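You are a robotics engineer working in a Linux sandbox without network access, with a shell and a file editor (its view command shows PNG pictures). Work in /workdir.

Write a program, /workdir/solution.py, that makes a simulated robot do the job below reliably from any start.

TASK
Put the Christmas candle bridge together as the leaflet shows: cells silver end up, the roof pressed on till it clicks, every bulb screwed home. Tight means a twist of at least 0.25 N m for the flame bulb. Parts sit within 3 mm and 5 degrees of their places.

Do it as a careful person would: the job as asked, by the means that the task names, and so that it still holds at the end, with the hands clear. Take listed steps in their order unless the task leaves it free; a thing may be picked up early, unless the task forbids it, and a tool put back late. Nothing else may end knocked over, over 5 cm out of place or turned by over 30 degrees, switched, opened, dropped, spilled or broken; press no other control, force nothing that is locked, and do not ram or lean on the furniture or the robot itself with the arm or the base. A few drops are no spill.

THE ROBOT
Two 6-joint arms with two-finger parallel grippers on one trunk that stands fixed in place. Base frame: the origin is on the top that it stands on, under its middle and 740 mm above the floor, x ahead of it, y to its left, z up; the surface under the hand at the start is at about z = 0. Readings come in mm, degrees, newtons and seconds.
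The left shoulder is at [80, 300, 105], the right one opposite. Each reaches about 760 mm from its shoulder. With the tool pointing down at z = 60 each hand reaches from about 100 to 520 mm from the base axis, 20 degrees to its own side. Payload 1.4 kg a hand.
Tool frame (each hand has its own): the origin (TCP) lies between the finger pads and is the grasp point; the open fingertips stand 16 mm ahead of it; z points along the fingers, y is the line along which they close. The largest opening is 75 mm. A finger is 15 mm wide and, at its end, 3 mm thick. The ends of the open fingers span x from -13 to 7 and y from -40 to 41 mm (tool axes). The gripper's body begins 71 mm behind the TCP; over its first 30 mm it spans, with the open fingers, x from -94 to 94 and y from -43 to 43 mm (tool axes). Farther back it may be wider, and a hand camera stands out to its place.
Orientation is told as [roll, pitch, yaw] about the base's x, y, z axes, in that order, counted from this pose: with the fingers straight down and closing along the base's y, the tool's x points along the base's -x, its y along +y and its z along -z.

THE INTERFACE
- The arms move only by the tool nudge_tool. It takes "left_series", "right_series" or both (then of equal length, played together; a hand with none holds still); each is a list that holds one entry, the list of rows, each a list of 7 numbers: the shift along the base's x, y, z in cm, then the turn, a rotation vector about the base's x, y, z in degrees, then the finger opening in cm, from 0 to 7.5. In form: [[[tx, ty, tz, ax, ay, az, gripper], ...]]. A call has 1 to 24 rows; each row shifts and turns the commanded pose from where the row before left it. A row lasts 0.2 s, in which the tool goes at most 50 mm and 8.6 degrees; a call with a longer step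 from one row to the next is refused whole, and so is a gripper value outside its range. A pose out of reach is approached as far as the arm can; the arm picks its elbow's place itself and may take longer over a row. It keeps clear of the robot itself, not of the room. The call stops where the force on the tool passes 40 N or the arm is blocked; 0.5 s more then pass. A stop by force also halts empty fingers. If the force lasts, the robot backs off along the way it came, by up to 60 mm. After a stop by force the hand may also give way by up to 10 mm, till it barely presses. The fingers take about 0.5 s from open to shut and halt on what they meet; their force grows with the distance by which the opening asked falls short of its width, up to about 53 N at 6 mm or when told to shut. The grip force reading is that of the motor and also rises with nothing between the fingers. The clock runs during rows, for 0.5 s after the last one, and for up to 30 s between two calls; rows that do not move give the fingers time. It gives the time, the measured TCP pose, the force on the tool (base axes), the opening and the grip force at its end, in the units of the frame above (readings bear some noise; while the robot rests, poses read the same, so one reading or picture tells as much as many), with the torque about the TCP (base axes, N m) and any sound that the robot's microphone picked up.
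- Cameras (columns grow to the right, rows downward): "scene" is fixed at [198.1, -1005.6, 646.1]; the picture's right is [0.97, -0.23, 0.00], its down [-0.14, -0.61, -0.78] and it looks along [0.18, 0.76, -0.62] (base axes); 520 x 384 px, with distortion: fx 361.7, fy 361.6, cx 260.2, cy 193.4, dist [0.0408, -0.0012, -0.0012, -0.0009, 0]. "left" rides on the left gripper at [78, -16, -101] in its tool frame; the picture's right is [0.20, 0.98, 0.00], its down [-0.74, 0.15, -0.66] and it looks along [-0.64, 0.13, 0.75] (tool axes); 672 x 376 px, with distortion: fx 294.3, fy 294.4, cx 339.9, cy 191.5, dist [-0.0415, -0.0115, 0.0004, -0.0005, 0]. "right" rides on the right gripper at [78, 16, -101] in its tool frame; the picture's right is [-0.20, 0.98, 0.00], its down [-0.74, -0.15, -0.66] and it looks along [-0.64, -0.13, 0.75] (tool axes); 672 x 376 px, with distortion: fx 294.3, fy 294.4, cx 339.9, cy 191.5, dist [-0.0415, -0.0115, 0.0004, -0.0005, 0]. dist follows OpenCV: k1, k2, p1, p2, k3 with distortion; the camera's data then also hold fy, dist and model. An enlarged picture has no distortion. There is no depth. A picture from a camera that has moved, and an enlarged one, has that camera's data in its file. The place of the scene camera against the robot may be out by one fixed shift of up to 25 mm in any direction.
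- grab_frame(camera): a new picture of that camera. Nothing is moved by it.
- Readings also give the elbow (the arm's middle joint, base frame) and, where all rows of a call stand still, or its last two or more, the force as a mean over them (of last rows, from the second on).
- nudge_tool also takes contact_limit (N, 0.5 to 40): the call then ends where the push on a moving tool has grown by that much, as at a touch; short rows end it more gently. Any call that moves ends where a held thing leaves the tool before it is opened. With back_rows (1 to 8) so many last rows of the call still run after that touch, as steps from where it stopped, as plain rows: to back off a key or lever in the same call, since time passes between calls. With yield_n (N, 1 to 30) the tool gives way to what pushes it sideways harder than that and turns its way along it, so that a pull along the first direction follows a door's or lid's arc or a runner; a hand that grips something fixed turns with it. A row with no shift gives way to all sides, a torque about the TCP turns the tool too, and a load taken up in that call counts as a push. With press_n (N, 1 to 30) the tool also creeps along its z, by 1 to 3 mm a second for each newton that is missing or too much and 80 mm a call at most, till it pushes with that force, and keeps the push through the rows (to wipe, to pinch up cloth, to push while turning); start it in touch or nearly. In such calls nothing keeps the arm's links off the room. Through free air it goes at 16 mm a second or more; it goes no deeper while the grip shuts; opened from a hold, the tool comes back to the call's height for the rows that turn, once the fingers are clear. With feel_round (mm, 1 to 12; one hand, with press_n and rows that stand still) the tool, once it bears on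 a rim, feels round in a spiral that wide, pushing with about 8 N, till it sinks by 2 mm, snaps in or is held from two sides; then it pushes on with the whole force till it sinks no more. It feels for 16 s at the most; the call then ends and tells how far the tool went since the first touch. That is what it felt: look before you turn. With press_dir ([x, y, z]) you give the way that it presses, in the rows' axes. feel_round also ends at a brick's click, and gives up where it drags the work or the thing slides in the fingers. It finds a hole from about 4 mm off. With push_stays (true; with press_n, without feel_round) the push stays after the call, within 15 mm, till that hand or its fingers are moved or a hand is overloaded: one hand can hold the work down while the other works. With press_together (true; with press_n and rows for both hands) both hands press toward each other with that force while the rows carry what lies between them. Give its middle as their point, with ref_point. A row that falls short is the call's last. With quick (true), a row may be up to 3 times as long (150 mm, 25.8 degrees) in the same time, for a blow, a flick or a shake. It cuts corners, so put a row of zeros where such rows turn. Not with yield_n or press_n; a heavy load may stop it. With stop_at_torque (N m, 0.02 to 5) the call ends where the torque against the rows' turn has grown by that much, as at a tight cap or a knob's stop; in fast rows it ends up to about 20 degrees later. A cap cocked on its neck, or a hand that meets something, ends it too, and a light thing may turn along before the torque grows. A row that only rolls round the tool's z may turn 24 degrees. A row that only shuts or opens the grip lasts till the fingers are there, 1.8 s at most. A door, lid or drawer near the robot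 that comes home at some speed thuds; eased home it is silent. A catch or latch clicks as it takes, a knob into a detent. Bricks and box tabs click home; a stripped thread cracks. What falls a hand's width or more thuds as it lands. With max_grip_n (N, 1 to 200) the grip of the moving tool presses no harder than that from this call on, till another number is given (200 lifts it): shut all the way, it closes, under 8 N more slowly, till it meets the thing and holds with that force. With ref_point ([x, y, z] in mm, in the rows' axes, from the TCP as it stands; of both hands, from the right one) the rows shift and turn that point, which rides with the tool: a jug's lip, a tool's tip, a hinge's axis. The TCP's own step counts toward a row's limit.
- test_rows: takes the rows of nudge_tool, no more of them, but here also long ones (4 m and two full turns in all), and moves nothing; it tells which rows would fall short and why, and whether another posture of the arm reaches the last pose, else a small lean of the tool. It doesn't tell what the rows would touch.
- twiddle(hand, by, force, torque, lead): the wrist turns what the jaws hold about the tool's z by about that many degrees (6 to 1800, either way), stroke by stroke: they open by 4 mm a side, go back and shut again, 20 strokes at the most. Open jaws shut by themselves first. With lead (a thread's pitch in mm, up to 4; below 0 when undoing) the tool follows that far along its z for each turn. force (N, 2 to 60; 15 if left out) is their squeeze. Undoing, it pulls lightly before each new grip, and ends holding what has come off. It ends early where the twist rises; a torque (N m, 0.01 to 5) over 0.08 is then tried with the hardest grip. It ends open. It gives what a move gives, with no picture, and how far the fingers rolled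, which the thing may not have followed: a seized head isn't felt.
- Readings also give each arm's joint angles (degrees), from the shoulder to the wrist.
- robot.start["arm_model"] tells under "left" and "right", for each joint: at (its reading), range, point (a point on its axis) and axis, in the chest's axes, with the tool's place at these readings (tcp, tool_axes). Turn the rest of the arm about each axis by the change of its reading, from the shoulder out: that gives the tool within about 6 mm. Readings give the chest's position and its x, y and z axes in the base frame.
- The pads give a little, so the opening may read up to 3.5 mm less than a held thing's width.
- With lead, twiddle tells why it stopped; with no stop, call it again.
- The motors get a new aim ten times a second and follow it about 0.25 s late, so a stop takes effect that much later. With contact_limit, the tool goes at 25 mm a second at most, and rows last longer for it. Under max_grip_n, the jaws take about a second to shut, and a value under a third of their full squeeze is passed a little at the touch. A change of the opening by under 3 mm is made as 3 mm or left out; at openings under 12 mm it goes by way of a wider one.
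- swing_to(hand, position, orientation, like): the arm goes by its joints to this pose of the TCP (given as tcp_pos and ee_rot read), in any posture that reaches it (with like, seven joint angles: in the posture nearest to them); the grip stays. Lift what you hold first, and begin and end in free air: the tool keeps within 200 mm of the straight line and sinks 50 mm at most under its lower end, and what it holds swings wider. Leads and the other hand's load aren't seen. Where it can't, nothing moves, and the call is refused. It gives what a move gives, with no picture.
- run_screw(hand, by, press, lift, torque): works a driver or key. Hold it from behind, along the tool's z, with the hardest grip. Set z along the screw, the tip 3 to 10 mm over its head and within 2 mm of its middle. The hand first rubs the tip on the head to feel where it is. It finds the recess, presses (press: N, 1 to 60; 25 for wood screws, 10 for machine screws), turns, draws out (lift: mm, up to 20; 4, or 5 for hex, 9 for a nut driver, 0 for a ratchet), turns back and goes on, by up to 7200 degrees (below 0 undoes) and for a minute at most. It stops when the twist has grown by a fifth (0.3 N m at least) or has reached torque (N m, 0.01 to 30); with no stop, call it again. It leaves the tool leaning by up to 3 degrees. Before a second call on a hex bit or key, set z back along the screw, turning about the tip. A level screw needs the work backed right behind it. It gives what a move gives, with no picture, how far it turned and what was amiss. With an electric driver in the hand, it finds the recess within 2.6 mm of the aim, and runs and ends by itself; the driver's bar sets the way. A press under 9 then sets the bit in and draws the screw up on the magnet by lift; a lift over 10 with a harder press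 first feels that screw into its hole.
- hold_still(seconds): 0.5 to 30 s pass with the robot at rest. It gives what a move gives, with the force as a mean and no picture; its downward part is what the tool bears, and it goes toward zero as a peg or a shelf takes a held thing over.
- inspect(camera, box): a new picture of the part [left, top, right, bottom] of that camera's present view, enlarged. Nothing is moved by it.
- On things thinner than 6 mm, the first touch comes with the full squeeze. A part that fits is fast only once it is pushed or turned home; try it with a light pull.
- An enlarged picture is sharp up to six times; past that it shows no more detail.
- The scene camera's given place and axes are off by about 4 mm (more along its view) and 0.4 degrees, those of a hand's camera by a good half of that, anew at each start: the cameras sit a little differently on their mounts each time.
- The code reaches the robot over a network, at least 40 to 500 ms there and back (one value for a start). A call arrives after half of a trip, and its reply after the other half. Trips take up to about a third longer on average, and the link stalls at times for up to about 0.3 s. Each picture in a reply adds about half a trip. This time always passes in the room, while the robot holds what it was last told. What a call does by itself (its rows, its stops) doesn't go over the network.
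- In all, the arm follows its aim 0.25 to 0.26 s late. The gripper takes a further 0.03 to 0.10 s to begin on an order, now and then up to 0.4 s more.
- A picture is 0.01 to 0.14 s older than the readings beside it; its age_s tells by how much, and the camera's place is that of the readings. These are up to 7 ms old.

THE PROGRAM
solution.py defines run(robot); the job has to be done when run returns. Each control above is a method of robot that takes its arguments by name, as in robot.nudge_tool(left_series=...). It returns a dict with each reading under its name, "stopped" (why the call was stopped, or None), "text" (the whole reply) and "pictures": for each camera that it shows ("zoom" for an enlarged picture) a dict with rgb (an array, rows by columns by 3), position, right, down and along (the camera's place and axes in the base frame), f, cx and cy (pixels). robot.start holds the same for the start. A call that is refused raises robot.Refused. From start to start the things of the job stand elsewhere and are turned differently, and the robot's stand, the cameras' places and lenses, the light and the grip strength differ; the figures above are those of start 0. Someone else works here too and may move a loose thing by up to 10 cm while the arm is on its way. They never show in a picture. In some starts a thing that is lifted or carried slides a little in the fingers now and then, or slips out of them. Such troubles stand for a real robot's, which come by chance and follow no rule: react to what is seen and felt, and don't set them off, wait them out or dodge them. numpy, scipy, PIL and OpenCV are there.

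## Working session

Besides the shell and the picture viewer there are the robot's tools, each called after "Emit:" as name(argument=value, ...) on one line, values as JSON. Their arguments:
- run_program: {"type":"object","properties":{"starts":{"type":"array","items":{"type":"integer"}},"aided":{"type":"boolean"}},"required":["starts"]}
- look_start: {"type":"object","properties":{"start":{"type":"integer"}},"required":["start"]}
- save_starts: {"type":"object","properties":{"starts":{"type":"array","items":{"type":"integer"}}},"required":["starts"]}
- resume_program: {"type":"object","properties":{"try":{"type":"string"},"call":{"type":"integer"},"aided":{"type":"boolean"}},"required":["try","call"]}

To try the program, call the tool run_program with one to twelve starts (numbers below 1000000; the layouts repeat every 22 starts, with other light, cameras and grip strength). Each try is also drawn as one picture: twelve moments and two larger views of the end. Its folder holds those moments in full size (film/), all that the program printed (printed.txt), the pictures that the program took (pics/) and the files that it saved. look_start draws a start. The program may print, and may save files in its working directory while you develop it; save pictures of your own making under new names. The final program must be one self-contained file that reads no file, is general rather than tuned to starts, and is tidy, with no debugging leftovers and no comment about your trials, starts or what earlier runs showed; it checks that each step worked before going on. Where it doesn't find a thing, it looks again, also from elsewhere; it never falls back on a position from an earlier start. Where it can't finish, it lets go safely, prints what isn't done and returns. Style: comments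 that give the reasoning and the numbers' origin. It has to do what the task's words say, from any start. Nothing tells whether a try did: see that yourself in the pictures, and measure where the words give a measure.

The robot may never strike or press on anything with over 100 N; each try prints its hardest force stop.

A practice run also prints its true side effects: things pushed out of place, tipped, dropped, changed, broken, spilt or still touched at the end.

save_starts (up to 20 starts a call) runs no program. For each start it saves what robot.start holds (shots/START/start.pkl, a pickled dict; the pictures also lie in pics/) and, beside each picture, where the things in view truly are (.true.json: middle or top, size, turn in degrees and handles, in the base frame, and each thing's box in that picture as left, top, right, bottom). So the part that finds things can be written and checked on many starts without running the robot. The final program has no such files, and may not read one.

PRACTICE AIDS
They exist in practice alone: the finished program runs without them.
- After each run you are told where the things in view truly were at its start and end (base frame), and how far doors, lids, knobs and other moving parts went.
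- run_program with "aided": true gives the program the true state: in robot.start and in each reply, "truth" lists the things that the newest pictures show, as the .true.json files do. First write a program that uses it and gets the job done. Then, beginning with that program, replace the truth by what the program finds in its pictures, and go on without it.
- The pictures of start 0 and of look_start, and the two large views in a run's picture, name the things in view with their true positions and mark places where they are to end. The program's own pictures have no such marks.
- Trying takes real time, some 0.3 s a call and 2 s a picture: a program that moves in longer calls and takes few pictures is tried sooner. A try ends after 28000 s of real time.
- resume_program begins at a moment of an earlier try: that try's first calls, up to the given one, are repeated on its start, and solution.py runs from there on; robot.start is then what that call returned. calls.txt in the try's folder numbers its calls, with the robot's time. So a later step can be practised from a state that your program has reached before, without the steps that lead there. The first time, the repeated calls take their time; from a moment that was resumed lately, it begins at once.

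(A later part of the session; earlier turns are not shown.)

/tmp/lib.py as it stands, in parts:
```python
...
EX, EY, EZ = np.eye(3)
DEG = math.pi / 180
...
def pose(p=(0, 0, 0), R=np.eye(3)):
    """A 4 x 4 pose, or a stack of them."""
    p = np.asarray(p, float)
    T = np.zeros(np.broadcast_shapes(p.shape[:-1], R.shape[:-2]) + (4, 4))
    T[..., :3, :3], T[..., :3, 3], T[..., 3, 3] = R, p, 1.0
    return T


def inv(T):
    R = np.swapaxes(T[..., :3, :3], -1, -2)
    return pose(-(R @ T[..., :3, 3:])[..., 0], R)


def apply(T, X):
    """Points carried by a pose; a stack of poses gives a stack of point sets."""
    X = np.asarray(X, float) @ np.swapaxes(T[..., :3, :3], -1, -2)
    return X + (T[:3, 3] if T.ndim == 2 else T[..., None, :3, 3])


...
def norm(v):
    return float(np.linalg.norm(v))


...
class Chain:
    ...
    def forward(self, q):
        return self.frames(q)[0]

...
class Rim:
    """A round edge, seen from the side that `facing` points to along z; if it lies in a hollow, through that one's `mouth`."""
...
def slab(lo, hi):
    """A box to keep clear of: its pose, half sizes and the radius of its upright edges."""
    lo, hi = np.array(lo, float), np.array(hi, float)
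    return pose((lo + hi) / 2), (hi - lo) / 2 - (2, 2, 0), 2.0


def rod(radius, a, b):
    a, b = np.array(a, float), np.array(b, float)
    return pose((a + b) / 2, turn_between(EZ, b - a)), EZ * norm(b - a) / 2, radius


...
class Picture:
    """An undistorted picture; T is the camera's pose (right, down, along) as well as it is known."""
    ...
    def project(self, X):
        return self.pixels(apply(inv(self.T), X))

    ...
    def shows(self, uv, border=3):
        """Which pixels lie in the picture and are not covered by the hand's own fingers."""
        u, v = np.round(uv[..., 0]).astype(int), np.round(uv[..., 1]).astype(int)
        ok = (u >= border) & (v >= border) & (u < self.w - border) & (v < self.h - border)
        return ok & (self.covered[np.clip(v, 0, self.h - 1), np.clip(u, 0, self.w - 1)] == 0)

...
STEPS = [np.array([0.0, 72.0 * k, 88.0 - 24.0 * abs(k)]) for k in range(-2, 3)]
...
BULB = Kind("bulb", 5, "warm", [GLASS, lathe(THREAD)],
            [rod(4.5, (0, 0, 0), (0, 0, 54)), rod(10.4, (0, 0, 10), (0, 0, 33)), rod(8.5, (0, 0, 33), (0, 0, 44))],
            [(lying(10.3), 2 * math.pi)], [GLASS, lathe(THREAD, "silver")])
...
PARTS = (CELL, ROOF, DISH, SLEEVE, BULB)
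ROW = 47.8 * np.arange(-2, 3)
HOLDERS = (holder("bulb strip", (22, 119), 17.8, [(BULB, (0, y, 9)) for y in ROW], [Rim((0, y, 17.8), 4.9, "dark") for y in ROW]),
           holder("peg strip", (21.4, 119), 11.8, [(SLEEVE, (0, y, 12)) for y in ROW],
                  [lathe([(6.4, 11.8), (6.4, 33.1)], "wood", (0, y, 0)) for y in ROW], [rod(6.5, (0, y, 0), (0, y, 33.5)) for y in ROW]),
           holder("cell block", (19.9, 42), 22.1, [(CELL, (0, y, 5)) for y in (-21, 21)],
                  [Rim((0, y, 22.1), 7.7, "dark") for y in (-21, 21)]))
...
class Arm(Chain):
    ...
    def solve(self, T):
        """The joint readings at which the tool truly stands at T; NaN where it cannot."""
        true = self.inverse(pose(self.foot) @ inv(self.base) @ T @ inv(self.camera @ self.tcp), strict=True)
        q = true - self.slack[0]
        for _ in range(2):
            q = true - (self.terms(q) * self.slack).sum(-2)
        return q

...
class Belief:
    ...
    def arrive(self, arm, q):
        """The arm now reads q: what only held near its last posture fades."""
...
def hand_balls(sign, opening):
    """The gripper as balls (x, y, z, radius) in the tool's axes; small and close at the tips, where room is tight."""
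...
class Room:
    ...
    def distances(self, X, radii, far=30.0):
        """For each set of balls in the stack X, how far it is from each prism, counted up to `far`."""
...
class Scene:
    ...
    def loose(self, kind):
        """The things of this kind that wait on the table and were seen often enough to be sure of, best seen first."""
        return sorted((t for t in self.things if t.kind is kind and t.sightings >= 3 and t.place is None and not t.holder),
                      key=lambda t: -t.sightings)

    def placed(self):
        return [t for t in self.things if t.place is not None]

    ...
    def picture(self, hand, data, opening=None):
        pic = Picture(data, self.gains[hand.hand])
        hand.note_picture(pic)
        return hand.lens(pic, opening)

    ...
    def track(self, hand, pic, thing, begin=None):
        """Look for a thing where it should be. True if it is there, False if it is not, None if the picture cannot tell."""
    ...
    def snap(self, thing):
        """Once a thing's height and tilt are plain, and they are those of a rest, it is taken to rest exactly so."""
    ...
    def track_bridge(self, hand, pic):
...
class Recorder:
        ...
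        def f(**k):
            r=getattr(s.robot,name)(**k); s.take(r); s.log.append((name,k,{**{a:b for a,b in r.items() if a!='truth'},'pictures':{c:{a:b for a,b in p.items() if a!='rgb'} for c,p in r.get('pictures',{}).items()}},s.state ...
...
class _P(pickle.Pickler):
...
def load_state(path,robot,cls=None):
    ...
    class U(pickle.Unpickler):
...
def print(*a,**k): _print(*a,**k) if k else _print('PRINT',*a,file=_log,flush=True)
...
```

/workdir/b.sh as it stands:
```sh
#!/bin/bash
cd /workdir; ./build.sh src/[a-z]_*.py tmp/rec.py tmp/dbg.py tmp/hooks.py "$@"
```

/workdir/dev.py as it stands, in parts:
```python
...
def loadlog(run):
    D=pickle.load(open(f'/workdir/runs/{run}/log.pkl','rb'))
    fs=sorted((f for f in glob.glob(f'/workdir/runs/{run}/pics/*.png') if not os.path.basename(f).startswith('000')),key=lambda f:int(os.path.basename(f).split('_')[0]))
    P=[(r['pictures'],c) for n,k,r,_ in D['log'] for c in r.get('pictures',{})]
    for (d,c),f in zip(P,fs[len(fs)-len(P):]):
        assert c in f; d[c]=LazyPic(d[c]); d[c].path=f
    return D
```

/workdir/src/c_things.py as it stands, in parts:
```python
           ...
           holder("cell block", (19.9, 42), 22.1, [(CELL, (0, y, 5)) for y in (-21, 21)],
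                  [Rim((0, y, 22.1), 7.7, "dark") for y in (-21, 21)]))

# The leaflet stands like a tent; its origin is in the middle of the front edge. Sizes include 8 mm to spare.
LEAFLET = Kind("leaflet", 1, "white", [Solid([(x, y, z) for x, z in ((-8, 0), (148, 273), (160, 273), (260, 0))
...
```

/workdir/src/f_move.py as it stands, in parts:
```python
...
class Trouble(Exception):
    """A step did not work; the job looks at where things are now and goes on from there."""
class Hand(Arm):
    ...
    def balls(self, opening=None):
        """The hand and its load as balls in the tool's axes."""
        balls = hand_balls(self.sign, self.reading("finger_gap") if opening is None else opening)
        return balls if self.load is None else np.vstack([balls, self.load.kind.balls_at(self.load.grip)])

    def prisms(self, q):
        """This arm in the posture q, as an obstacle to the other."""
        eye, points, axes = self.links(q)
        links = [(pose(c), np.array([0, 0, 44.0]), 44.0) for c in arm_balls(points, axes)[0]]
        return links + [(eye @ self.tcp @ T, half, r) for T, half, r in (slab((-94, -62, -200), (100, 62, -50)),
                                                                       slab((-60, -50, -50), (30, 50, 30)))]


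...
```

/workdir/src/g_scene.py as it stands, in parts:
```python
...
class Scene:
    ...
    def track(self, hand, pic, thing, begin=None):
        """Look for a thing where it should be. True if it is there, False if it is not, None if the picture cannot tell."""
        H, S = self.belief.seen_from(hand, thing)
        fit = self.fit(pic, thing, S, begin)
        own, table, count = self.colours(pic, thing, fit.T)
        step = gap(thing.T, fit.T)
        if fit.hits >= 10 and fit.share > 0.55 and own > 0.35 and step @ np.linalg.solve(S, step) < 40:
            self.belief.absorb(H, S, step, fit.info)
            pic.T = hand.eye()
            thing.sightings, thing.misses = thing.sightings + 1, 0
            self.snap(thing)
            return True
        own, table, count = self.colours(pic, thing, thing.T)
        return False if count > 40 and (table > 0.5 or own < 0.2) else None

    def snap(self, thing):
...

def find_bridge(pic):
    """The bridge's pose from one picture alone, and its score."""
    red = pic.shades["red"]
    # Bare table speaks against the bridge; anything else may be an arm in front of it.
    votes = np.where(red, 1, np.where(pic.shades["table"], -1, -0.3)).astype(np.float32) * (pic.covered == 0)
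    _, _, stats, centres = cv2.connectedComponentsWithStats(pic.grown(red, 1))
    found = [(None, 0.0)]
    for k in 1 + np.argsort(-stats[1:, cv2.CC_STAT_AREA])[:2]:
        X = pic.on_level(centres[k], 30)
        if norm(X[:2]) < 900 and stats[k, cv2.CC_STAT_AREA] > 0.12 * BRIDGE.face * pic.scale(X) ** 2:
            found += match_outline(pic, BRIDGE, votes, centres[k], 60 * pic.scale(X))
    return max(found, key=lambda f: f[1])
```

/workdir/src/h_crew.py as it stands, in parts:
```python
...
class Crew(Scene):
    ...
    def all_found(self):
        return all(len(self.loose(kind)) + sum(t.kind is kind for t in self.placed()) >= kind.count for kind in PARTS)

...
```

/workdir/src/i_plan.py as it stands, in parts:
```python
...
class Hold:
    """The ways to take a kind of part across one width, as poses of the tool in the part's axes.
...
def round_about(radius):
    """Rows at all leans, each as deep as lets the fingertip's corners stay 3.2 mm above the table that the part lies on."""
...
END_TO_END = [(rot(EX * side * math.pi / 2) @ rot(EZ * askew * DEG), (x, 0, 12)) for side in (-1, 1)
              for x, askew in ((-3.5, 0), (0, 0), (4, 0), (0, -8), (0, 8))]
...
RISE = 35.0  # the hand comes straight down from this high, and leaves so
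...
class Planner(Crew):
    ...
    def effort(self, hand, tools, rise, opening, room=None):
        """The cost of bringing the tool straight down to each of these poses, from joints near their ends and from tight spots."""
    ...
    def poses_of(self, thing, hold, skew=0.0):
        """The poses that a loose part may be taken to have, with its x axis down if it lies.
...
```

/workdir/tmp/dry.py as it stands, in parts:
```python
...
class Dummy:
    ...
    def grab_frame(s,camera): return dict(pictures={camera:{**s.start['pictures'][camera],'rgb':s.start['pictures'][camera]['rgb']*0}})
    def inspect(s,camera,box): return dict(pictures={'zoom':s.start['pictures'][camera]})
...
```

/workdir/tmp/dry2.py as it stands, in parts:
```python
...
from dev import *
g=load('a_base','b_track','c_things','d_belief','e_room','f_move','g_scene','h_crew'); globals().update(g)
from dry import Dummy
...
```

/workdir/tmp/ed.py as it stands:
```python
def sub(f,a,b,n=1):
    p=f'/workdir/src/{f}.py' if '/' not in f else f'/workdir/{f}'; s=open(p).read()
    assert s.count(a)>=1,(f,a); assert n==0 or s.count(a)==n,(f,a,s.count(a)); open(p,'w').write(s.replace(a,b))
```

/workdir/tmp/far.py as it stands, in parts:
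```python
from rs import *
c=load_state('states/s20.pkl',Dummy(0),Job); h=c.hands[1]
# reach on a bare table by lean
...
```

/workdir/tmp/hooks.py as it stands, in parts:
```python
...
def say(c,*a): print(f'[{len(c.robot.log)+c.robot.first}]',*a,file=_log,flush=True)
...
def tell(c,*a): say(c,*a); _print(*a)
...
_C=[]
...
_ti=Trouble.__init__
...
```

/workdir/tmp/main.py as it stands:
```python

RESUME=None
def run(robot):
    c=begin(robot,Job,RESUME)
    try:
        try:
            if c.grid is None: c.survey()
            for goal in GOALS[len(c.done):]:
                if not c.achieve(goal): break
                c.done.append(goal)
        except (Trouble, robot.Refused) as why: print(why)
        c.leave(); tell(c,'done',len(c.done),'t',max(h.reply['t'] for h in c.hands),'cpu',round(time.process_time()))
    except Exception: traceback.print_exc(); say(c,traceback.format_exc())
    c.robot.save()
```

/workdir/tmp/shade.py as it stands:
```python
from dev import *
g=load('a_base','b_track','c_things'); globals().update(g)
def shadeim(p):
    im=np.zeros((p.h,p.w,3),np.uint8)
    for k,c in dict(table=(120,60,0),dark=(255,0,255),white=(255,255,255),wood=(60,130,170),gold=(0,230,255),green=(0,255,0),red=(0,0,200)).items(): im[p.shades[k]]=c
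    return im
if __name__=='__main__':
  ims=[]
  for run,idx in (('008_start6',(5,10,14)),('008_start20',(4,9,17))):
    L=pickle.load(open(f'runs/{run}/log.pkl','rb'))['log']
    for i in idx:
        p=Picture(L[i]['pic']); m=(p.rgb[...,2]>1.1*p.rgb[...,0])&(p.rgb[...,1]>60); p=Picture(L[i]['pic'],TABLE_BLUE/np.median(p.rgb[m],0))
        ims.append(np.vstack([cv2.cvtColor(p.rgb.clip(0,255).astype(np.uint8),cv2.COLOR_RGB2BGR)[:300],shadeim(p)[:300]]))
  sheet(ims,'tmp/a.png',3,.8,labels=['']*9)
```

```bash
cd /workdir; cat src/b_track.py
```

```text
# ---------------------------------------------------------------- shapes

class Solid:
    """A convex piece of a thing: corners for its outline, faces for what it hides."""

    def __init__(self, corners, colour=None, coarse=None):
        self.corners, self.colour = np.array(corners, float), colour
        faces = ConvexHull(self.corners if coarse is None else coarse).equations
        self.faces = np.unique(faces.round(4), axis=0)
        self.centre = (self.corners.min(0) + self.corners.max(0)) / 2
        self.radius = np.linalg.norm(self.corners - self.centre, axis=1).max()

    def entry(self, eye, rays):
        """After how many of its own lengths each ray from the eye enters this solid; infinite if it passes by."""
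        rate, room = rays @ self.faces[:, :3].T, -(self.faces[:, :3] @ eye + self.faces[:, 3])
        t = room / np.where(np.abs(rate) < 1e-9, 1e-9, rate)
        enter, leave = np.where(rate < 0, t, 0).max(1), np.where(rate >= 0, t, np.inf).min(1)
        return np.where(enter < leave, enter, np.inf)

    def hides(self, eye, X):
        """Which points lie behind this solid by more than 1 mm, seen from the eye."""
        return self.entry(eye, X - eye) < 1 - 1.0 / np.linalg.norm(X - eye, axis=1)

    def distance(self, X):
        """A lower bound of the points' distance from the solid; below zero inside."""
        return (X @ self.faces[:, :3].T + self.faces[:, 3]).max(-1)


class Rim:
    """A round edge, seen from the side that `facing` points to along z; if it lies in a hollow, through that one's `mouth`."""

    def __init__(self, centre, radius, colour, facing=1, mouth=None):
        self.centre, self.radius, self.colour, self.facing = np.array(centre, float), radius, colour, facing
        self.corners, self.mouth = ring(radius, 0, 48) + centre, mouth

    def frames(self, eye, X):
        """Which of the points are seen through this rim."""
        through = X + (eye - X) * (self.centre[2] - X[:, 2:]) / (eye[2] - X[:, 2:])
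        return np.linalg.norm(through - self.centre, axis=1) < self.radius - 0.7


def slab(lo, hi):
    """A box to keep clear of: its pose, half sizes and the radius of its upright edges."""
    lo, hi = np.array(lo, float), np.array(hi, float)
    return pose((lo + hi) / 2), (hi - lo) / 2 - (2, 2, 0), 2.0


def rod(radius, a, b):
    a, b = np.array(a, float), np.array(b, float)
    return pose((a + b) / 2, turn_between(EZ, b - a)), EZ * norm(b - a) / 2, radius


def ring(radius, z, n):
    a = np.arange(n) * 2 * math.pi / n
    return np.c_[radius * np.cos(a), radius * np.sin(a), np.full(n, float(z))]


def lathe(profile, colour=None, at=(0, 0, 0)):
    """A turned solid from (radius, z) pairs."""
    fine, coarse = (np.vstack([ring(r, z, n) for r, z in profile]) + at for n in (40, 12))
    return Solid(fine, colour, coarse)


def block(lo, hi, colour=None, bevel=0.0):
    lo, hi = np.array(lo, float), np.array(hi, float)
    signs = np.array([[i, j, k] for i in (-1, 1) for j in (-1, 1) for k in (-1, 1)])
    sharp = (lo + hi) / 2 + signs * (hi - lo) / 2
    if not bevel:
        return Solid(sharp, colour)
    fan = np.array([unit([i, j, k]) for i in (0, 1) for j in (0, 1) for k in (0, 1) if i + j + k])
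    return Solid(np.vstack([c + bevel * s * (fan - 1) for c, s in zip(sharp, signs)]), colour, sharp)


# ---------------------------------------------------------------- pictures

def feature(rgb, colour):
    """A measure that is higher on a thing of this colour than on what surrounds it; ratios, so light matters little."""
    r, g, b = rgb[..., 0] + 4, rgb[..., 1] + 4, rgb[..., 2] + 4
    if colour == "any":
        return 0 * r
    if colour == "red":
        return np.clip((1 - np.maximum(g, b) / r - 0.3) / 0.3, 0, 1)
    if colour in ("dark", "slate"):
        return -np.log(np.maximum(np.maximum(r, g), b))
    if colour == "white":
        return np.log(np.minimum(np.minimum(r, g), b)) - 3 * np.clip(b / r - 1, 0, 0.3)
    if colour == "yellow":
        return np.clip((1 - b / g - 0.05) / 0.6, -0.2, 1)
    if colour == "wood":
        return np.clip((1 - b / g + 0.15) / 0.45, 0, 1)
    if colour == "green":
        return np.clip(1 - r / g, -0.8, 0.5) - np.log(b)  # a cell's shiny edges mirror the table, but darker
    return 0.7 * np.log(g) - np.clip(np.log(b / r) / 0.35, 0, 1)


HAND_FOCUS, TABLE_BLUE = 294.3, np.array([107.0, 130.0, 151.0])


def balance(data):
    """Gains that take out a camera's cast and brightness; the bluest fifth of what is not dark is the table."""
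    rgb = data["rgb"][::3, ::3].reshape(-1, 3) + 1.0
    rgb = rgb[rgb[:, 1] > 60]
    blue = np.log(rgb[:, 2] / rgb[:, 0])
    return TABLE_BLUE / np.median(rgb[np.abs(blue - np.percentile(blue, 85)) < 0.07], 0)


class Picture:
    """An undistorted picture; T is the camera's pose (right, down, along) as well as it is known."""
    maps = {}

    def __init__(self, data, gains=(1, 1, 1)):
        rgb = np.ascontiguousarray(data["rgb"])
        self.h, self.w = rgb.shape[:2]
        self.f, self.c = float(data["f"]), np.array([data["cx"], data["cy"]], float)
        if "dist" in data:
            key = (self.w, self.f, *self.c, *data["dist"])
            if key not in self.maps:
                K, flat = ([[self.f, 0, self.c[0]], [0, fy, self.c[1]], [0, 0, 1]] for fy in (data["fy"], self.f))
                self.maps[key] = cv2.initUndistortRectifyMap(np.array(K), np.array(data["dist"], float), None,
                                                             np.array(flat), (self.w, self.h), cv2.CV_32FC1)
            rgb = cv2.remap(rgb, *self.maps[key], cv2.INTER_CUBIC, borderMode=cv2.BORDER_REPLICATE)
            self.c -= 0.64  # so that whole and enlarged pictures of one view lie on each other
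        self.rgb, self.enlarged = rgb * np.array(gains, np.float32), "dist" not in data
        u, _, v = np.linalg.svd(np.array([data["right"], data["down"], data["along"]], float).T)
        self.given = pose(data["position"], u @ v)
        self.T = self.given
        self.covered = np.zeros((self.h, self.w), np.uint8)

    def pixels(self, C):
        return self.c + self.f * C[..., :2] / np.maximum(C[..., 2:], 1.0)

    def project(self, X):
        return self.pixels(apply(inv(self.T), X))

    def scale(self, X):
        """Pixels to a millimetre at the point X."""
        return self.f / max((X - self.T[:3, 3]) @ self.T[:3, 2], 0.5 * norm(X - self.T[:3, 3]), 1.0)

    def window(self, uv, half, scale):
        """A square part of this view to draw in, and the affine map that leads there."""
        view, corner = copy.copy(self), np.round(uv - half)
        view.f, view.c = self.f * scale, (self.c - corner) * scale
        view.w = view.h = int(2 * half * scale) + 1
        return view, np.c_[np.eye(2), -corner] * scale

    def rays(self, uv):
        d = (np.asarray(uv, float) - self.c) / self.f
        return np.concatenate([d, np.ones_like(d[..., :1])], -1) @ self.T[:3, :3].T

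    def on_level(self, uv, z):
        d = self.rays(uv)
        return self.T[:3, 3] + d * (z - self.T[2, 3]) / np.minimum(d[..., 2:], -1e-3)

    def shows(self, uv, border=3):
        """Which pixels lie in the picture and are not covered by the hand's own fingers."""
        u, v = np.round(uv[..., 0]).astype(int), np.round(uv[..., 1]).astype(int)
        ok = (u >= border) & (v >= border) & (u < self.w - border) & (v < self.h - border)
        return ok & (self.covered[np.clip(v, 0, self.h - 1), np.clip(u, 0, self.w - 1)] == 0)

    def outline(self, corners, T):
        """The outline of a convex solid at pose T, as points in the camera's axes; None if it is out of sight."""
        C = apply(inv(self.T) @ T, corners)
        near = 0.3 * np.linalg.norm(C, axis=1).min() + 1
        front = C[:, 2] > near
        if front.sum() < 3:
            return None
        if not front.all():
            a, b = C[front][::1 + front.sum() // 30, None], C[~front][None, ::1 + (~front).sum() // 30]
            cut = a + (b - a) * (a[..., 2:] - near) / (a[..., 2:] - b[..., 2:])
            C = np.vstack([C[front], cut.reshape(-1, 3)])
        uv = self.pixels(C)
        if (uv.max(0) < 0).any() or (uv.min(0) > (self.w, self.h)).any():
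            return None
        return C[cv2.convexHull(uv.astype(np.float32), returnPoints=False).ravel()]

    def paint(self, mask, solids, T, value=1, margin=0):
        for s in solids:
            C = self.outline(s.corners, T) if isinstance(s, Solid) else None
            if C is not None:
                uv = self.pixels(C).clip(-8e3, 8e3) + margin
                cv2.fillConvexPoly(mask, np.round(uv * 8).astype(np.int32), value, shift=3)
        return mask

    def blank(self):
        return np.zeros((self.h, self.w), np.uint8)

    def grown(self, mask, by):
        """The mask made wider by so many pixels of a whole picture, or narrower if that is below zero."""
        kernel = cv2.getStructuringElement(cv2.MORPH_ELLIPSE, (2 * round(abs(by) * self.f / HAND_FOCUS) + 1,) * 2)
        return (cv2.dilate if by > 0 else cv2.erode)(mask.astype(np.uint8), kernel)

    def shades(self):
        """Which pixels have the colour of each kind of thing, after the table's blue was balanced to TABLE_BLUE."""
        r, g, b = np.moveaxis(cv2.GaussianBlur(self.rgb, (0, 0), 0.7) + 4, -1, 0)
        red = np.maximum(g, b) < 0.62 * r
        green = (r + b < 1.76 * g) & (r < 0.8 * g) & (b < 1.08 * g)
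        gold = (b < 0.56 * g) & ~red & (r > 0.85 * g)
        wood = (b < 0.82 * g) & ~gold & ~red & (r > g)
        return dict(red=red, green=green, gold=gold, wood=wood, warm=gold | wood | (red & (b < 0.6 * g)),
                    cell=green | ((b > 0.72 * r) & (b < 1.2 * r) & (g > 72)),
                    table=(b > 1.25 * r) & ~green & (g > 60), white=(b > 0.87 * r) & (b < 1.17 * r) & (g > 72),
                    dark=(b > r) & (b < 1.32 * r) & (g < 105))


# ---------------------------------------------------------------- fitting a model's edges to pictures

def edge_points(pic, pieces, T, others, spacing):
    """Points (thing's axes), outward normals (picture) and colours of the edges that the camera can see."""
    to_thing = inv(T) @ pic.T
    eye = to_thing[:3, 3]
    found, polygons = [], {}
    for k, s in enumerate(pieces):
        if isinstance(s, Rim) and s.facing * unit(eye - s.centre)[2] < 0.25:
            continue
        C = pic.outline(s.corners, T) if s.colour else None
        if C is None or len(C) < 3:
            continue
        uv = pic.pixels(C)
        if isinstance(s, Solid):
            polygons[k] = uv
        side = np.roll(uv, -1, 0) - uv
        length = np.linalg.norm(side, axis=1) + 1e-9
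        ends = np.cumsum(length)
        at = np.arange(spacing / 2, ends[-1], min(spacing, ends[-1] / 16))
        i = np.searchsorted(ends, at)
        j = (i + 1) % len(C)
        t = (1 - (ends[i] - at) / length[i])[:, None]
        t = t * C[i, 2:] / (t * C[i, 2:] + (1 - t) * C[j, 2:])
        P, n = C[i] + t * (C[j] - C[i]), np.c_[side[i, 1], -side[i, 0]] / length[i, None]
        p = pic.pixels(P)
        ok = pic.shows(p + 2 * n) & pic.shows(p - 2 * n)
        found.append((apply(to_thing, P[ok]), p[ok], n[ok], np.full(ok.sum(), k)))
    if not found:
        return np.zeros((0, 3)), np.zeros((0, 2)), np.zeros((0, 2)), np.zeros(0, int)
    X, uv, n, owner = (np.concatenate(a) for a in zip(*found))
    keep = np.ones(len(X), bool)
    # An outline in front of another piece of its own colour does not show.
    for colour in {pieces[k].colour for k in polygons}:
        same = [k for k in polygons if pieces[k].colour == colour]
        if len(same) > 1:
            mask = pic.blank()
            for k in same:
                cv2.fillConvexPoly(mask, np.round(polygons[k].clip(-8e3, 8e3) * 8).astype(np.int32), 1, shift=3)
            u, v = np.round(uv + 2.5 * n).astype(int).clip(0, (pic.w - 1, pic.h - 1)).T
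            keep &= ~(np.isin(owner, same) & (mask[v, u] > 0))
    sunk = [k for k, s in enumerate(pieces) if isinstance(s, Rim) and s.mouth]
    for k in sunk:
        keep[owner == k] &= pieces[k].mouth.frames(eye, X[owner == k])
    for solids, S in [(pieces, T), *others]:
        M = inv(S) @ T
        e, Y = apply(M, eye), apply(M, X)
        rays = (Y - e) / np.linalg.norm(Y - e, axis=1)[:, None]
        for k, s in enumerate(solids):
            if isinstance(s, Solid):
                d = s.centre - e
                near = keep & (d @ d - (rays @ d) ** 2 < s.radius ** 2)
                if solids is pieces:
                    near &= ~np.isin(owner, sunk + [k])
                if near.any():
                    keep[near] = ~s.hides(e, Y[near])
    return X[keep], uv[keep], n[keep], owner[keep]


def find_edges(pic, uv, n, colours, reach):
    """For each point, how far along its normal the colour's edge lies, and whether one was found."""
    steps = np.arange(-reach - 3, reach + 4)
    at = (uv[:, None] + steps[None, :, None] * n[:, None]).astype(np.float32)
    along = np.c_[-n[:, 1], n[:, 0]].astype(np.float32)[:, None]
    rgb = sum(cv2.remap(pic.rgb, at + k * along, None, cv2.INTER_LINEAR, borderMode=cv2.BORDER_REPLICATE)
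              for k in (-1, 0, 1)) / 3
    F = np.zeros(rgb.shape[:2], np.float32)
    for colour in set(colours):
        rows = colours == colour
        F[rows] = feature(rgb[rows], colour)

    def drop(values):
        return (values[:, 1:-5] + values[:, 2:-4] - values[:, 4:-2] - values[:, 5:-1]) / 2

    fall = np.minimum(drop(F), 0.9) + 0.05 * (F[:, 2:-4] - F[:, 4:-2])
    # From close by any sharp step will do for an edge; so too for the roof, which may be lighter than its own shadow.
    if pic.enlarged or "slate" in colours:
        change = np.linalg.norm(drop(np.log(rgb + 4)), axis=-1)
        fall = np.maximum(fall, np.minimum(2.2 * change, 0.17 + 0.3 * change))
    fall = fall * pic.shows(at[:, 5:-1]) * pic.shows(at[:, 1:-5])
    best = np.argmax(fall * (1 - 0.5 * (steps[3:-3] / (reach + 1)) ** 2), 1)
    rows = np.arange(len(uv))
    # The share of the inner colour in the pixels across the edge places it to a fraction of a pixel.
    window = rgb[rows[:, None], best[:, None] + np.arange(7)]
    inner, outer = window[:, :2].mean(1), window[:, 5:].mean(1)
    step = inner - outer
    share = np.einsum("nkc,nc->nk", window[:, 1:6] - outer[:, None], step) / ((step * step).sum(1)[:, None] + 1e-3)
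    good = (fall[rows, best] > 0.17) & (np.linalg.norm(step, axis=1) > 7)
    return best - reach - 2.5 + share.clip(-0.1, 1.1).sum(1), good


class Fit:
    """A fitted pose: info is the inverse covariance of (shift, turn about the thing's origin) in base axes."""

    def __init__(self, T, info, hits, total):
        self.T, self.info, self.hits, self.total = T, info, hits, total
        self.share = hits / max(total, 1)


def fit_edges(views, pieces, T, doubt, reaches, begin=None):
    """Move a model until its edges lie on those in the pictures.

    views holds (picture, what else stands in it); doubt is the covariance of the pose given; reaches are the search
    widths, from coarse to fine. Their unit is a pixel, or 0.2 mm if that is more: the models are no better."""
    start, prior, T = T, np.linalg.inv(doubt), T if begin is None else begin
    names = np.array([str(s.colour) for s in pieces])
    info, hits, total = np.zeros((6, 6)), 0, 0
    for reach in reaches:
        J, miss, total = [], [], 0
        for pic, others in views:
            grain = max(1.0, 0.2 * pic.scale(T[:3, 3]))
            X, uv, n, owner = edge_points(pic, pieces, T, others, 4 * grain)
            total += len(X)
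            if len(X) == 0:
                continue
            d, good = find_edges(pic, uv, n, names[owner], round(reach * grain))
            arm = X[good] @ T[:3, :3].T
            C = apply(inv(pic.T), arm + T[:3, 3])
            g = np.c_[n[good], -(n[good] * C[:, :2]).sum(1) / C[:, 2]] * pic.f / C[:, 2:] @ pic.T[:3, :3].T
            J.append(np.c_[g / grain, cross(arm, g) / grain, np.ones(len(g))])
            miss.append(d[good] / grain)
        if sum(len(m) for m in miss) < 6:
            return Fit(T, np.zeros((6, 6)), 0, total)
        J, miss = np.vstack(J), np.concatenate(miss)
        away = gap(start, T)
        move = np.zeros(7)
        for scale in np.geomspace(reach, max(0.2 * reach, 0.7), 5):
            r = miss - J @ move
            # Neighbouring edge points share their errors, so many count for little more than twenty.
            w = 1 / (1 + (r / scale) ** 2) ** 2 / max(0.5, 0.1 * reach) ** 2 / (1 + len(r) / 20)
            # The seventh unknown lets blur move all edges in or out by half a unit, which is then not taken for depth.
            full = (J * w[:, None]).T @ J + np.diag([0] * 6 + [1 / 0.5 ** 2])
            move = np.linalg.solve(full + np.pad(prior, (0, 1)), J.T @ (w * miss) - np.r_[prior @ away, 0])
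        info = full[:6, :6] - np.outer(full[:6, 6], full[6, :6]) / full[6, 6]
        T = moved(T, move[:6])
        hits = int((np.abs(miss - J @ move) < 1.3).sum())
    return Fit(T, info, hits, total)


def match_outline(pic, kind, votes, uv, extent):
    """Resting poses within `extent` pixels of uv whose outline suits the votes (1 for, -1 against), with scores up to 1.

    The best of each rest and half turn is given, best first."""
    size = kind.radius * pic.scale(pic.on_level(uv, 20))
    view, warp = pic.window(uv, 1.5 * size + extent, min(1.0, (14 + kind.radius / 6) / size))
    field = cv2.warpAffine(votes, warp, (view.w, view.h))
    trim = [s for s in kind.pieces if s.colour != kind.pieces[0].colour and s.centre[2] > kind.pieces[0].centre[2]]
    best = {}
    for k, (rest, period) in enumerate(kind.rests):
        centre = apply(rest, kind.pieces[0].centre)
        X = pic.on_level(uv, centre[2])
        for yaw in np.arange(0, period + 1e-3 * (period == 0), min(15 * DEG, 20 / kind.radius)):
            T = pose(X, rot(EZ * yaw)) @ shifted(rest, -centre)
            inner = view.paint(view.paint(view.blank(), kind.body, T), trim, T, 0)
            outer = cv2.dilate(inner, np.ones((3, 3), np.uint8), iterations=3)
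            if inner.sum() < 8:
                continue
            u, v, w, h = cv2.boundingRect(outer)
            outer -= cv2.dilate(inner, np.ones((3, 3), np.uint8))
            stencil = (inner / inner.sum() - outer / max(outer.sum(), 1)).astype(np.float32)[v:v + h, u:u + w] / 2
            _, score, _, corner = cv2.minMaxLoc(cv2.matchTemplate(field, stencil, cv2.TM_CCORR))
            if score > best.get((k, yaw // math.pi), (0, 0))[1]:
                best[k, yaw // math.pi] = shifted(T, view.on_level(view.project(X) + corner - (u, v), centre[2]) - X), score
    return sorted(best.values(), key=lambda match: -match[1])


def spread(shift, turn, R=np.eye(3)):
    """The covariance of a pose from standard errors (mm, degrees) along the axes R."""
    B = np.kron(np.eye(2), R)
    return B @ np.diag(np.r_[np.ones(3) * shift, np.ones(3) * turn * DEG] ** 2) @ B.T
```

```bash
cd /workdir; cat > /tmp/e.py <<'EOF'
from ed import sub
sub('e_room','''class Room:
    """What one arm has to keep clear of: the table's top, and prisms with rounded edges (T, half sizes, radius).

    Its hand also stays above the height `floor`."""

    def __init__(self, arm, prisms, floor=0.0):
        self.arm, self.prisms, self.floor = arm, [], floor
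''','''class Obstacles:
    """Prisms with rounded edges, each given as (T, half sizes, radius)."""

    def __init__(self, prisms):
        self.prisms = []
''')
sub('e_room','''        return found

    def clearances(self, Q, balls):
        """For each posture, how far the arm and the balls on its tool are from each prism, from itself, and last from the floor.
''','''        return found


class Room(Obstacles):
    """What one arm has to keep clear of. Its hand also stays above the height `floor`."""

    def __init__(self, arm, prisms, floor=0.0):
        super().__init__(prisms)
        self.arm, self.floor = arm, floor

    def clearances(self, Q, balls):
        """For each posture, how far the arm and the balls on its tool are from each prism, from the robot, and last from the floor.
''')
sub('e_room','''        return np.c_[self.distances(np.concatenate([X, links], 1), np.r_[radii, thick]), own.min((1, 2)),
''','''        guarded = self.arm.guard.distances(apply(self.arm.forward(Q), balls[:, :3]), radii).min(1)
        return np.c_[self.distances(np.concatenate([X, links], 1), np.r_[radii, thick]), own.min((1, 2)), guarded,
''')
sub('f_move','''        self.bias = (self.aim @ self.mount - self.first_picture.given)[:3, 3]
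''','''        self.bias = (self.aim @ self.mount - self.first_picture.given)[:3, 3]
        # The robot refuses to bring the hand, as its readings have it, into this space round each foot; mapped with test_rows.
        self.guard = Obstacles([(pose(self.foot * (1, side, 0)), np.array(half), radius) for side in (-1, 1)
                                for half, radius in (((3, 71, 57), 39.0), ((0, 0, 142), 56.0))])
''')
sub('h_crew','''            foot = arm.base[:3, 3] * (1, 1, 0)
            fixed += [rod(72, foot, foot + 134 * EZ), slab(foot - (52, 128, 0), foot + (52, 128, 56))]
''','''            foot = (arm.base[:3, 3] + arm.foot) * (0.5, 0.5, 0)
            fixed += [rod(50, foot, foot + 140 * EZ), slab(foot - (37, 101, 0), foot + (37, 101, 22))]
''')
sub('i_plan',"Room(None, [(t.T @ T, half, r) for T, half, r in kind.prisms])","Obstacles([(t.T @ T, half, r) for T, half, r in kind.prisms])")
sub('i_plan','''HOLDS = {''','''# A bulb that lies against something leaves a gap beside its tip; the hand may come off centre, to fit a finger in there.
BY_THE_TIP = [(R, (x + along, y, z)) for R, (x, _, z) in round_about(10.3) if abs(R[2, 2]) < 0.6 for along in (0,) for y in (-3.5, 0, 3.5)]
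HOLDS = {''')
sub('i_plan',"Hold(54, 27, END_TO_END, 8, turns=72, cost=3)]}","Hold(54, 27, END_TO_END, 8, turns=72, cost=3),\n                Hold(15, 43, BY_THE_TIP, 10, cost=3)]}")
EOF
./py /tmp/e.py 2>&1 || (cd tmp; python3 /tmp/e.py); cat py; (./py tmp/plan1.py 6 11 12 > /tmp/p1.txt 2>&1 &) ; ./py tmp/plan1.py 17 20; cat /tmp/p1.txt
```

```text
#!/bin/bash
cd /workdir; OMP_NUM_THREADS=1 OPENBLAS_NUM_THREADS=1 PYTHONPATH=/workdir:/workdir/tmp:$PYTHONPATH exec python3 "$@"
Traceback (most recent call last):
  File "/workdir/tmp/plan1.py", line 8, in <module>
    try: (hand,t,hold,P,G),st=c.plan(goal)
                              ~~~~~~^^^^^^
  File "lib", line 2308, in plan
  File "lib", line 1868, in choose
  File "lib", line 1851, in takings
  File "lib", line 1763, in effort
  File "lib", line 898, in clearances
AttributeError: 'Hand' object has no attribute 'guard'. Did you mean: 'heard'?Traceback (most recent call last):
  File "/workdir/tmp/plan1.py", line 8, in <module>
    try: (hand,t,hold,P,G),st=c.plan(goal)
                              ~~~~~~^^^^^^
  File "lib", line 2308, in plan
  File "lib", line 1868, in choose
  File "lib", line 1851, in takings
  File "lib", line 1763, in effort
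  File "lib", line 898, in clearances
AttributeError: 'Hand' object has no attribute 'guard'. Did you mean: 'heard'?
```

```bash
cd /workdir; cat > /tmp/e.py <<'EOF'
from ed import sub
sub('f_move','''        # The robot refuses to bring the hand, as its readings have it, into this space round each foot; mapped with test_rows.
        self.guard = Obstacles([(pose(self.foot * (1, side, 0)), np.array(half), radius) for side in (-1, 1)
                                for half, radius in (((3, 71, 57), 39.0), ((0, 0, 142), 56.0))])
''','')
sub('e_room','''Its hand also stays above the height `floor`."""

''','''Its hand also stays above the height `floor`."""
    # The robot refuses to bring a hand, as its readings have it, into this space round the arms' feet; mapped with test_rows.
    GUARDED = Obstacles([(pose((60, y, 0)), np.array(half), radius) for y in (-300, 300)
                         for half, radius in (((3, 71, 57), 39.0), ((0, 0, 142), 56.0))])

''')
sub('e_room','self.arm.guard.distances','self.GUARDED.distances')
sub('i_plan',"(R, (x + along, y, z)) for R, (x, _, z) in round_about(10.3) if abs(R[2, 2]) < 0.6 for along in (0,) for y","(R, (x, y, z)) for R, (x, _, z) in round_about(10.3) if abs(R[2, 2]) < 0.6 for y")
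EOF
./py /tmp/e.py; (./py tmp/plan1.py 6 11 12 > /tmp/p1.txt 2>&1 &) ; ./py tmp/plan1.py 17 20; sleep 5; cat /tmp/p1.txt
```

```text
17 13s [l-15 0] | [Er155 0] | [Er80 0] | [Er120 1]
20 11s tf r45 0+4 | [r-75 0] | bulb 2 FAIL [[728.0, -581.0, 10.0], [749.0, -404.0, 11.0], [656.0, -374.0, 10.0]] | bulb 4 FAIL [[728.0, -581.0, 10.0], [749.0, -404.0, 11.0], [656.0, -374.0, 10.0]] | bulb 3 FAIL [[728.0, -581.0, 10.0], [749.0, -404.0, 11.0], [656.0, -374.0, 10.0]]
6 16s [r-75 0] | [r-95 0] | [Er-70 0]
```

```bash
cd /workdir; sleep 15; cat /tmp/p1.txt; cat > tmp/far2.py <<'EOF'
from rs import *
c=load_state('states/s20.pkl',Dummy(0),Job); h=c.hands[1]
for t in c.loose(BULB):
    X=apply(t.T,BULB.centre); d=X-h.foot
    if norm(d[:2])<550: continue
    print(X.round(),'r',norm(d[:2]).__round__())
    room=c.room(h,[t]); names=['trunk','mast']+['foot']*4+['arm']*(len(c.hands[0].prisms(h.q)))+['wall']+[u.kind.name for u in c.things+[c.leaflet] if u is not t for _ in u.kind.prisms]+['own','guard','links','floor']
    names=['trunk','mast','f','f']+['arm']*len(h.prisms(h.q))+['f','f','wall']+names[names.index('wall')+1:]
    for hold in HOLDS[BULB]:
      for skew in (0,12,22,32):
        P=c.poses_of(t,hold,skew*DEG)
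        if len(P):
            tools=hold.tools(P); a=c.effort(h,tools,RISE,hold.width+12); ok=np.isfinite(a)
            if ok.any():
                C=room.clearances(h.solve(tools[ok]),hand_balls(1,hold.width+12+25*skew*DEG)); k=C.min(1).argmax()
                print('  ',hold.width,skew,ok.sum(),[(names[i],C[k,i].round(1)) for i in np.argsort(C[k])[:3]])
EOF
./py tmp/far2.py | sed 's/np.float64//g'
```

```text
6 16s [r-75 0] | [r-95 0] | [Er-70 0]
11 20s d4 r50 0+3 | [sleever-55 0] | b1 r85 3+2 | [r-70 0] | [r-95 0] | [r-45 1] | [Er100 2]
12 14s s3 l80 2+3 | b5 r80 3+1 | [r-45 0] | [r-45 0] | [r-80 0]
[ 703. -590.   10.] r 705
[ 725. -392.   11.] r 671
   20.6 12 1 [('bulb strip', (-16.4)), ('floor', (1.3)), ('bridge', (3.2))]
   20.6 22 1 [('bulb strip', (-16.4)), ('floor', (1.3)), ('bridge', (14.9))]
[ 638. -354.   10.] r 580
   20.6 0 3 [('bulb strip', (-4.2)), ('floor', (3.6)), ('bridge', (9.6))]
   20.6 12 6 [('bulb strip', (-4.6)), ('floor', (3.5)), ('leaflet', (6.0))]
   20.6 22 4 [('bridge', (-14.7)), ('bridge', (-14.2)), ('bridge', (-7.6))]
   20.6 32 5 [('bridge', (-7.1)), ('bulb strip', (-4.0)), ('bridge', (-2.3))]
   54 0 8 [('bulb strip', (-1.3)), ('floor', (5.9)), ('bulb', (22.5))]
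   15 0 9 [('bulb strip', (-4.0)), ('floor', (3.6)), ('bridge', (12.4))]
```

```bash
cd /workdir; cat > tmp/strip.py <<'EOF'
from cmp import *
for d in sorted(glob.glob('runs/028_*')+glob.glob('runs/029_*'),key=lambda d:int(d.split('start')[1]))[int(sys.argv[1])::2]:
    s=int(d.split('start')[1]); c=load_state(f'states/s{s-22}.pkl',Dummy(0),Job); D=loadlog(d[5:]); H={h.hand:h for h in c.hands}; out={}
    for name,k,r,Q in D['log']:
        if name=='nudge_tool':
            for h in c.hands:
                if h.hand+'_series' in k: h.reply=r
        if name!='grab_frame': continue
        h=H[k['camera']]
        for o in c.hands: c.belief.arrive(o,Q[o.hand])
        pic=c.picture(h,r['pictures'][h.hand]); c.track_bridge(h,pic)
        for t in c.things:
            if t.kind in HOLDERS[:2] and norm(t.T[:3,3]-pic.T[:3,3])<520 and c.track(h,pic,t):
                X=apply(t.T,[(0,y,17.8) for y in ROW]); Y=apply(t.T,[(0,y+24,15) for y in ROW[:4]]); uv,uw=pic.project(X),pic.project(Y); ok=pic.shows(uv); ow=pic.shows(uw)
                if ok.sum()<2 or ow.sum()<1: continue
                g=lambda uv:pic.rgb[uv[:,1].round().astype(int),uv[:,0].round().astype(int),0]
                out.setdefault((t.kind.name,round(t.T[1,3])),[]).append(round(float(np.median(g(uv[ok]))/np.median(g(uw[ow]))),2))
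    print(s,out,flush=True)
EOF
(./py tmp/strip.py 0 > /tmp/p1.txt 2>&1 &) ; ./py tmp/strip.py 1 | cut -c1-260; sleep 4; cut -c1-260 /tmp/p1.txt
```

```text
23 {('peg strip', 52): [0.95, 0.8, 0.84, 0.99], ('bulb strip', -646): [0.29, 0.22, 0.26, 0.33, 0.32], ('peg strip', 51): [1.12, 1.13, 1.1, 0.9, 1.0]}
25 {('bulb strip', -242): [0.3, 0.2, 0.21, 0.22, 0.25, 0.36, 0.34, 0.3], ('peg strip', 428): [1.06, 1.05, 1.02, 1.1, 1.08]}
27 {('peg strip', 139): [0.95, 0.64, 0.98, 0.75, 0.97, 1.09, 0.89, 0.88, 1.1], ('bulb strip', -503): [0.16, 0.18, 0.46, 0.18]}
29 {('peg strip', 48): [0.84, 0.94, 1.12, 1.16, 1.11, 1.01, 0.94, 1.0], ('peg strip', -644): [0.45, 0.37, 0.23, 0.64]}
31 {('peg strip', 30): [0.9, 0.84, 0.9, 0.98, 1.03, 0.97, 0.94, 1.13], ('bulb strip', -640): [0.26, 0.19, 0.34, 0.23]}
33 {('peg strip', 46): [0.88], ('bulb strip', -636): [0.19, 0.17, 0.36], ('peg strip', 45): [0.83, 1.06, 1.05, 0.85]}
35 {('peg strip', 126): [0.9, 0.68, 0.8, 0.95, 0.8], ('peg strip', -553): [0.46, 0.32, 0.29], ('peg strip', 125): [1.04, 1.05]}
37 {('peg strip', 43): [0.95, 0.97, 1.07, 1.03, 1.07, 0.98, 0.87, 1.0], ('bulb strip', -647): [0.27, 0.32, 0.33, 0.32], ('bulb strip', -648): [0.33]}
39 {('peg strip', 150): [0.85, 0.9, 0.87, 0.82, 0.81, 1.08, 1.05, 0.7, 1.08, 1.02, 0.74], ('bulb strip', -571): [0.27, 0.18, 0.35, 0.36, 0.29, 0.28, 0.4, 0.22, 0.25]}
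41 {('bulb strip', -338): [0.29, 0.27, 0.31, 0.34, 0.36, 0.39], ('peg strip', 345): [0.85], ('peg strip', 344): [0.89, 0.82, 0.87, 1.03, 0.86]}
43 {('peg strip', 72): [0.81, 0.79, 0.9, 0.98, 0.99], ('bulb strip', -653): [0.22, 0.27, 0.22], ('bulb strip', -652): [0.32]}
22 {('peg strip', 150): [0.96, 0.82, 0.84, 1.16, 1.09, 0.96, 1.07], ('bulb strip', -540): [0.27, 0.3], ('bulb strip', -539): [0.3, 0.27, 0.27]}
24 {('bulb strip', -331): [0.41, 0.31, 0.18], ('peg strip', 351): [0.71, 1.04, 1.1, 1.11, 1.03, 0.96], ('bulb strip', -332): [0.37], ('peg strip', 350): [0.8]}
26 {('peg strip', 46): [0.9, 0.85, 0.82, 1.08, 1.1, 1.07, 0.91, 0.84, 0.86], ('bulb strip', -643): [0.18, 0.24, 0.24, 0.33, 0.34, 0.31, 0.31, 0.32]}
28 {('bulb strip', -387): [0.29, 0.31, 0.3], ('peg strip', 302): [1.11, 0.95]}
30 {('bulb strip', -439): [0.1, 0.28], ('peg strip', 234): [0.79, 0.81, 0.74]}
32 {('bulb strip', -299): [0.23, 0.19, 0.29, 0.5], ('peg strip', 401): [1.01, 1.11, 1.11, 0.74]}
34 {('bulb strip', -441): [0.16, 0.16], ('peg strip', 264): [0.88, 0.93, 0.96, 0.76, 1.11, 1.03]}
36 {('bulb strip', -342): [0.21, 0.24, 0.11, 0.17, 0.24, 0.32, 0.32], ('peg strip', 347): [0.74, 0.92, 1.03, 0.61, 1.05]}
38 {('bulb strip', -342): [0.31, 0.22, 0.2]}
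40 {('bulb strip', -245): [0.28, 0.29, 0.33, 0.27], ('peg strip', 445): [1.0, 0.98, 0.8, 0.99, 0.94, 0.85]}
42 {('peg strip', 28): [1.08, 1.12, 0.73, 0.96, 0.9, 1.07, 1.03, 1.11, 0.95, 0.86, 1.03, 0.82, 0.91], ('bulb strip', -400): [0.4, 0.35, 0.45, 0.43, 0.37, 0.37, 0.27, 0.3, 0.31, 0.32, 0.33, 0.34, 0.34, 0.3, 0.34]}
```

```bash
cd /workdir; cat > /tmp/e.py <<'EOF'
from ed import sub
sub('h_crew',"for t in self.placed()) >= kind.count for kind in PARTS)","for t in self.placed()) >= kind.count for kind in PARTS + HOLDERS)")
sub('g_scene','''            self.snap(thing)
            return True
''','''            self.snap(thing)
            if thing.kind is PEG_STRIP and has_holes(pic, thing.T):
                thing.kind = BULB_STRIP
            return True
''')
sub('g_scene','''def find_bridge(pic):''','''def has_holes(pic, T):
    """The two strips have nearly one outline, but the bulbs' one has holes, a third as bright as the wood between them."""
    holes, wood = (pic.project(apply(T, [(0, y, 17.8) for y in row])) for row in (ROW, (ROW[1:] + ROW[:-1]) / 2))
    holes, wood = (pic.rgb[(*np.round(uv[pic.shows(uv)]).astype(int).T[::-1], 0)] for uv in (holes, wood))
    return len(holes) > 2 and len(wood) > 1 and np.median(holes) < 0.47 * np.median(wood)


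def find_bridge(pic):''')
sub('c_things','''                  [Rim((0, y, 22.1), 7.7, "dark") for y in (-21, 21)]))
''','''                  [Rim((0, y, 22.1), 7.7, "dark") for y in (-21, 21)]))
BULB_STRIP, PEG_STRIP = HOLDERS[:2]
''')
EOF
./py /tmp/e.py; cat >> tmp/hooks.py <<'EOF'
def verdict(c):
    R=c.robot; R.truth={}; r=R.grab_frame(camera='scene'); p=Picture(r['pictures']['scene'])
    if not R.truth: return
    for s in STEPS:
        u,v=p.project(apply(c.bridge.T,s+(-20,0,20))); R.inspect(camera='scene',box=[int(u-22),int(v-30),int(u+22),int(v+30)])
    want={'green cell':[43,43],'cottage roof':[67],'drip dish':[46,46,70,70,94],'candle sleeve':[74,74,98,98,122],'flame bulb':[124,124,148,148,172]}; out=[]
    for n,zs in want.items():
        L=[t for (m,x),t in R.truth.items() if m==n and (np.abs(apply(inv(c.bridge.T),x)[:2]-(-34,0))<(70,190)).all()]; U=[]
        for t in L:
            if not any(norm(np.subtract(t['centre'],u['centre']))<8 for u in U): U.append(t)
        U.sort(key=lambda t:t['centre'][2])
        if len(U)!=len(zs) or any(abs(t['centre'][2]-z)>1.5 or (t['tilt']>3 and (n!='candle sleeve' or t['tilt']<177)) for t,z in zip(U,zs)): out.append(f"{n} {[(round(t['centre'][2]),t['tilt']) for t in U]}")
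    tell(c,'VERDICT',out or 'all in place')
_nt=[]
def _tr(s,*a):
    _ti(s,*a); _nt.append(a)
    if _C: say(_C[0],'TROUBLE',*a,[f.name for f in traceback.extract_stack()[-6:-1] if f.name!='g'])
Trouble.__init__=_tr
EOF
sed -i "s/c.leave(); tell(c,'done',len(c.done),/c.leave(); verdict(c); tell(c,'done',len(c.done),'troubles',len(_nt),'calls',len(c.robot.log),/" tmp/main.py; ./py tmp/dry3.py states/s3.pkl 2>&1 | tail -3; ./b.sh tmp/main.py; rm -rf runs/00*/pics runs/01*/pics runs/02[0-5]*/pics
```

```text
    R=D2(int(sys.argv[1])); rec=Recorder(R); rec.first=0; c=load_state(f'/workdir/states/s{sys.argv[1]}.pkl',rec,Job); g['_C'][:]=[c]; c.parts={}; c.done=[]; c.wanted=None; c.dead_ends=0
         ~~~^^^^^^^^^^^^^
ValueError: invalid literal for int() with base 10: 'states/s3.pkl'
```

```bash
cd /workdir; timeout 500 ./py tmp/dry3.py 3 2>&1 | tail -3; ./b.sh tmp/main.py
```

```text
done 13 troubles 12 calls 1781 t 1 cpu 16
```

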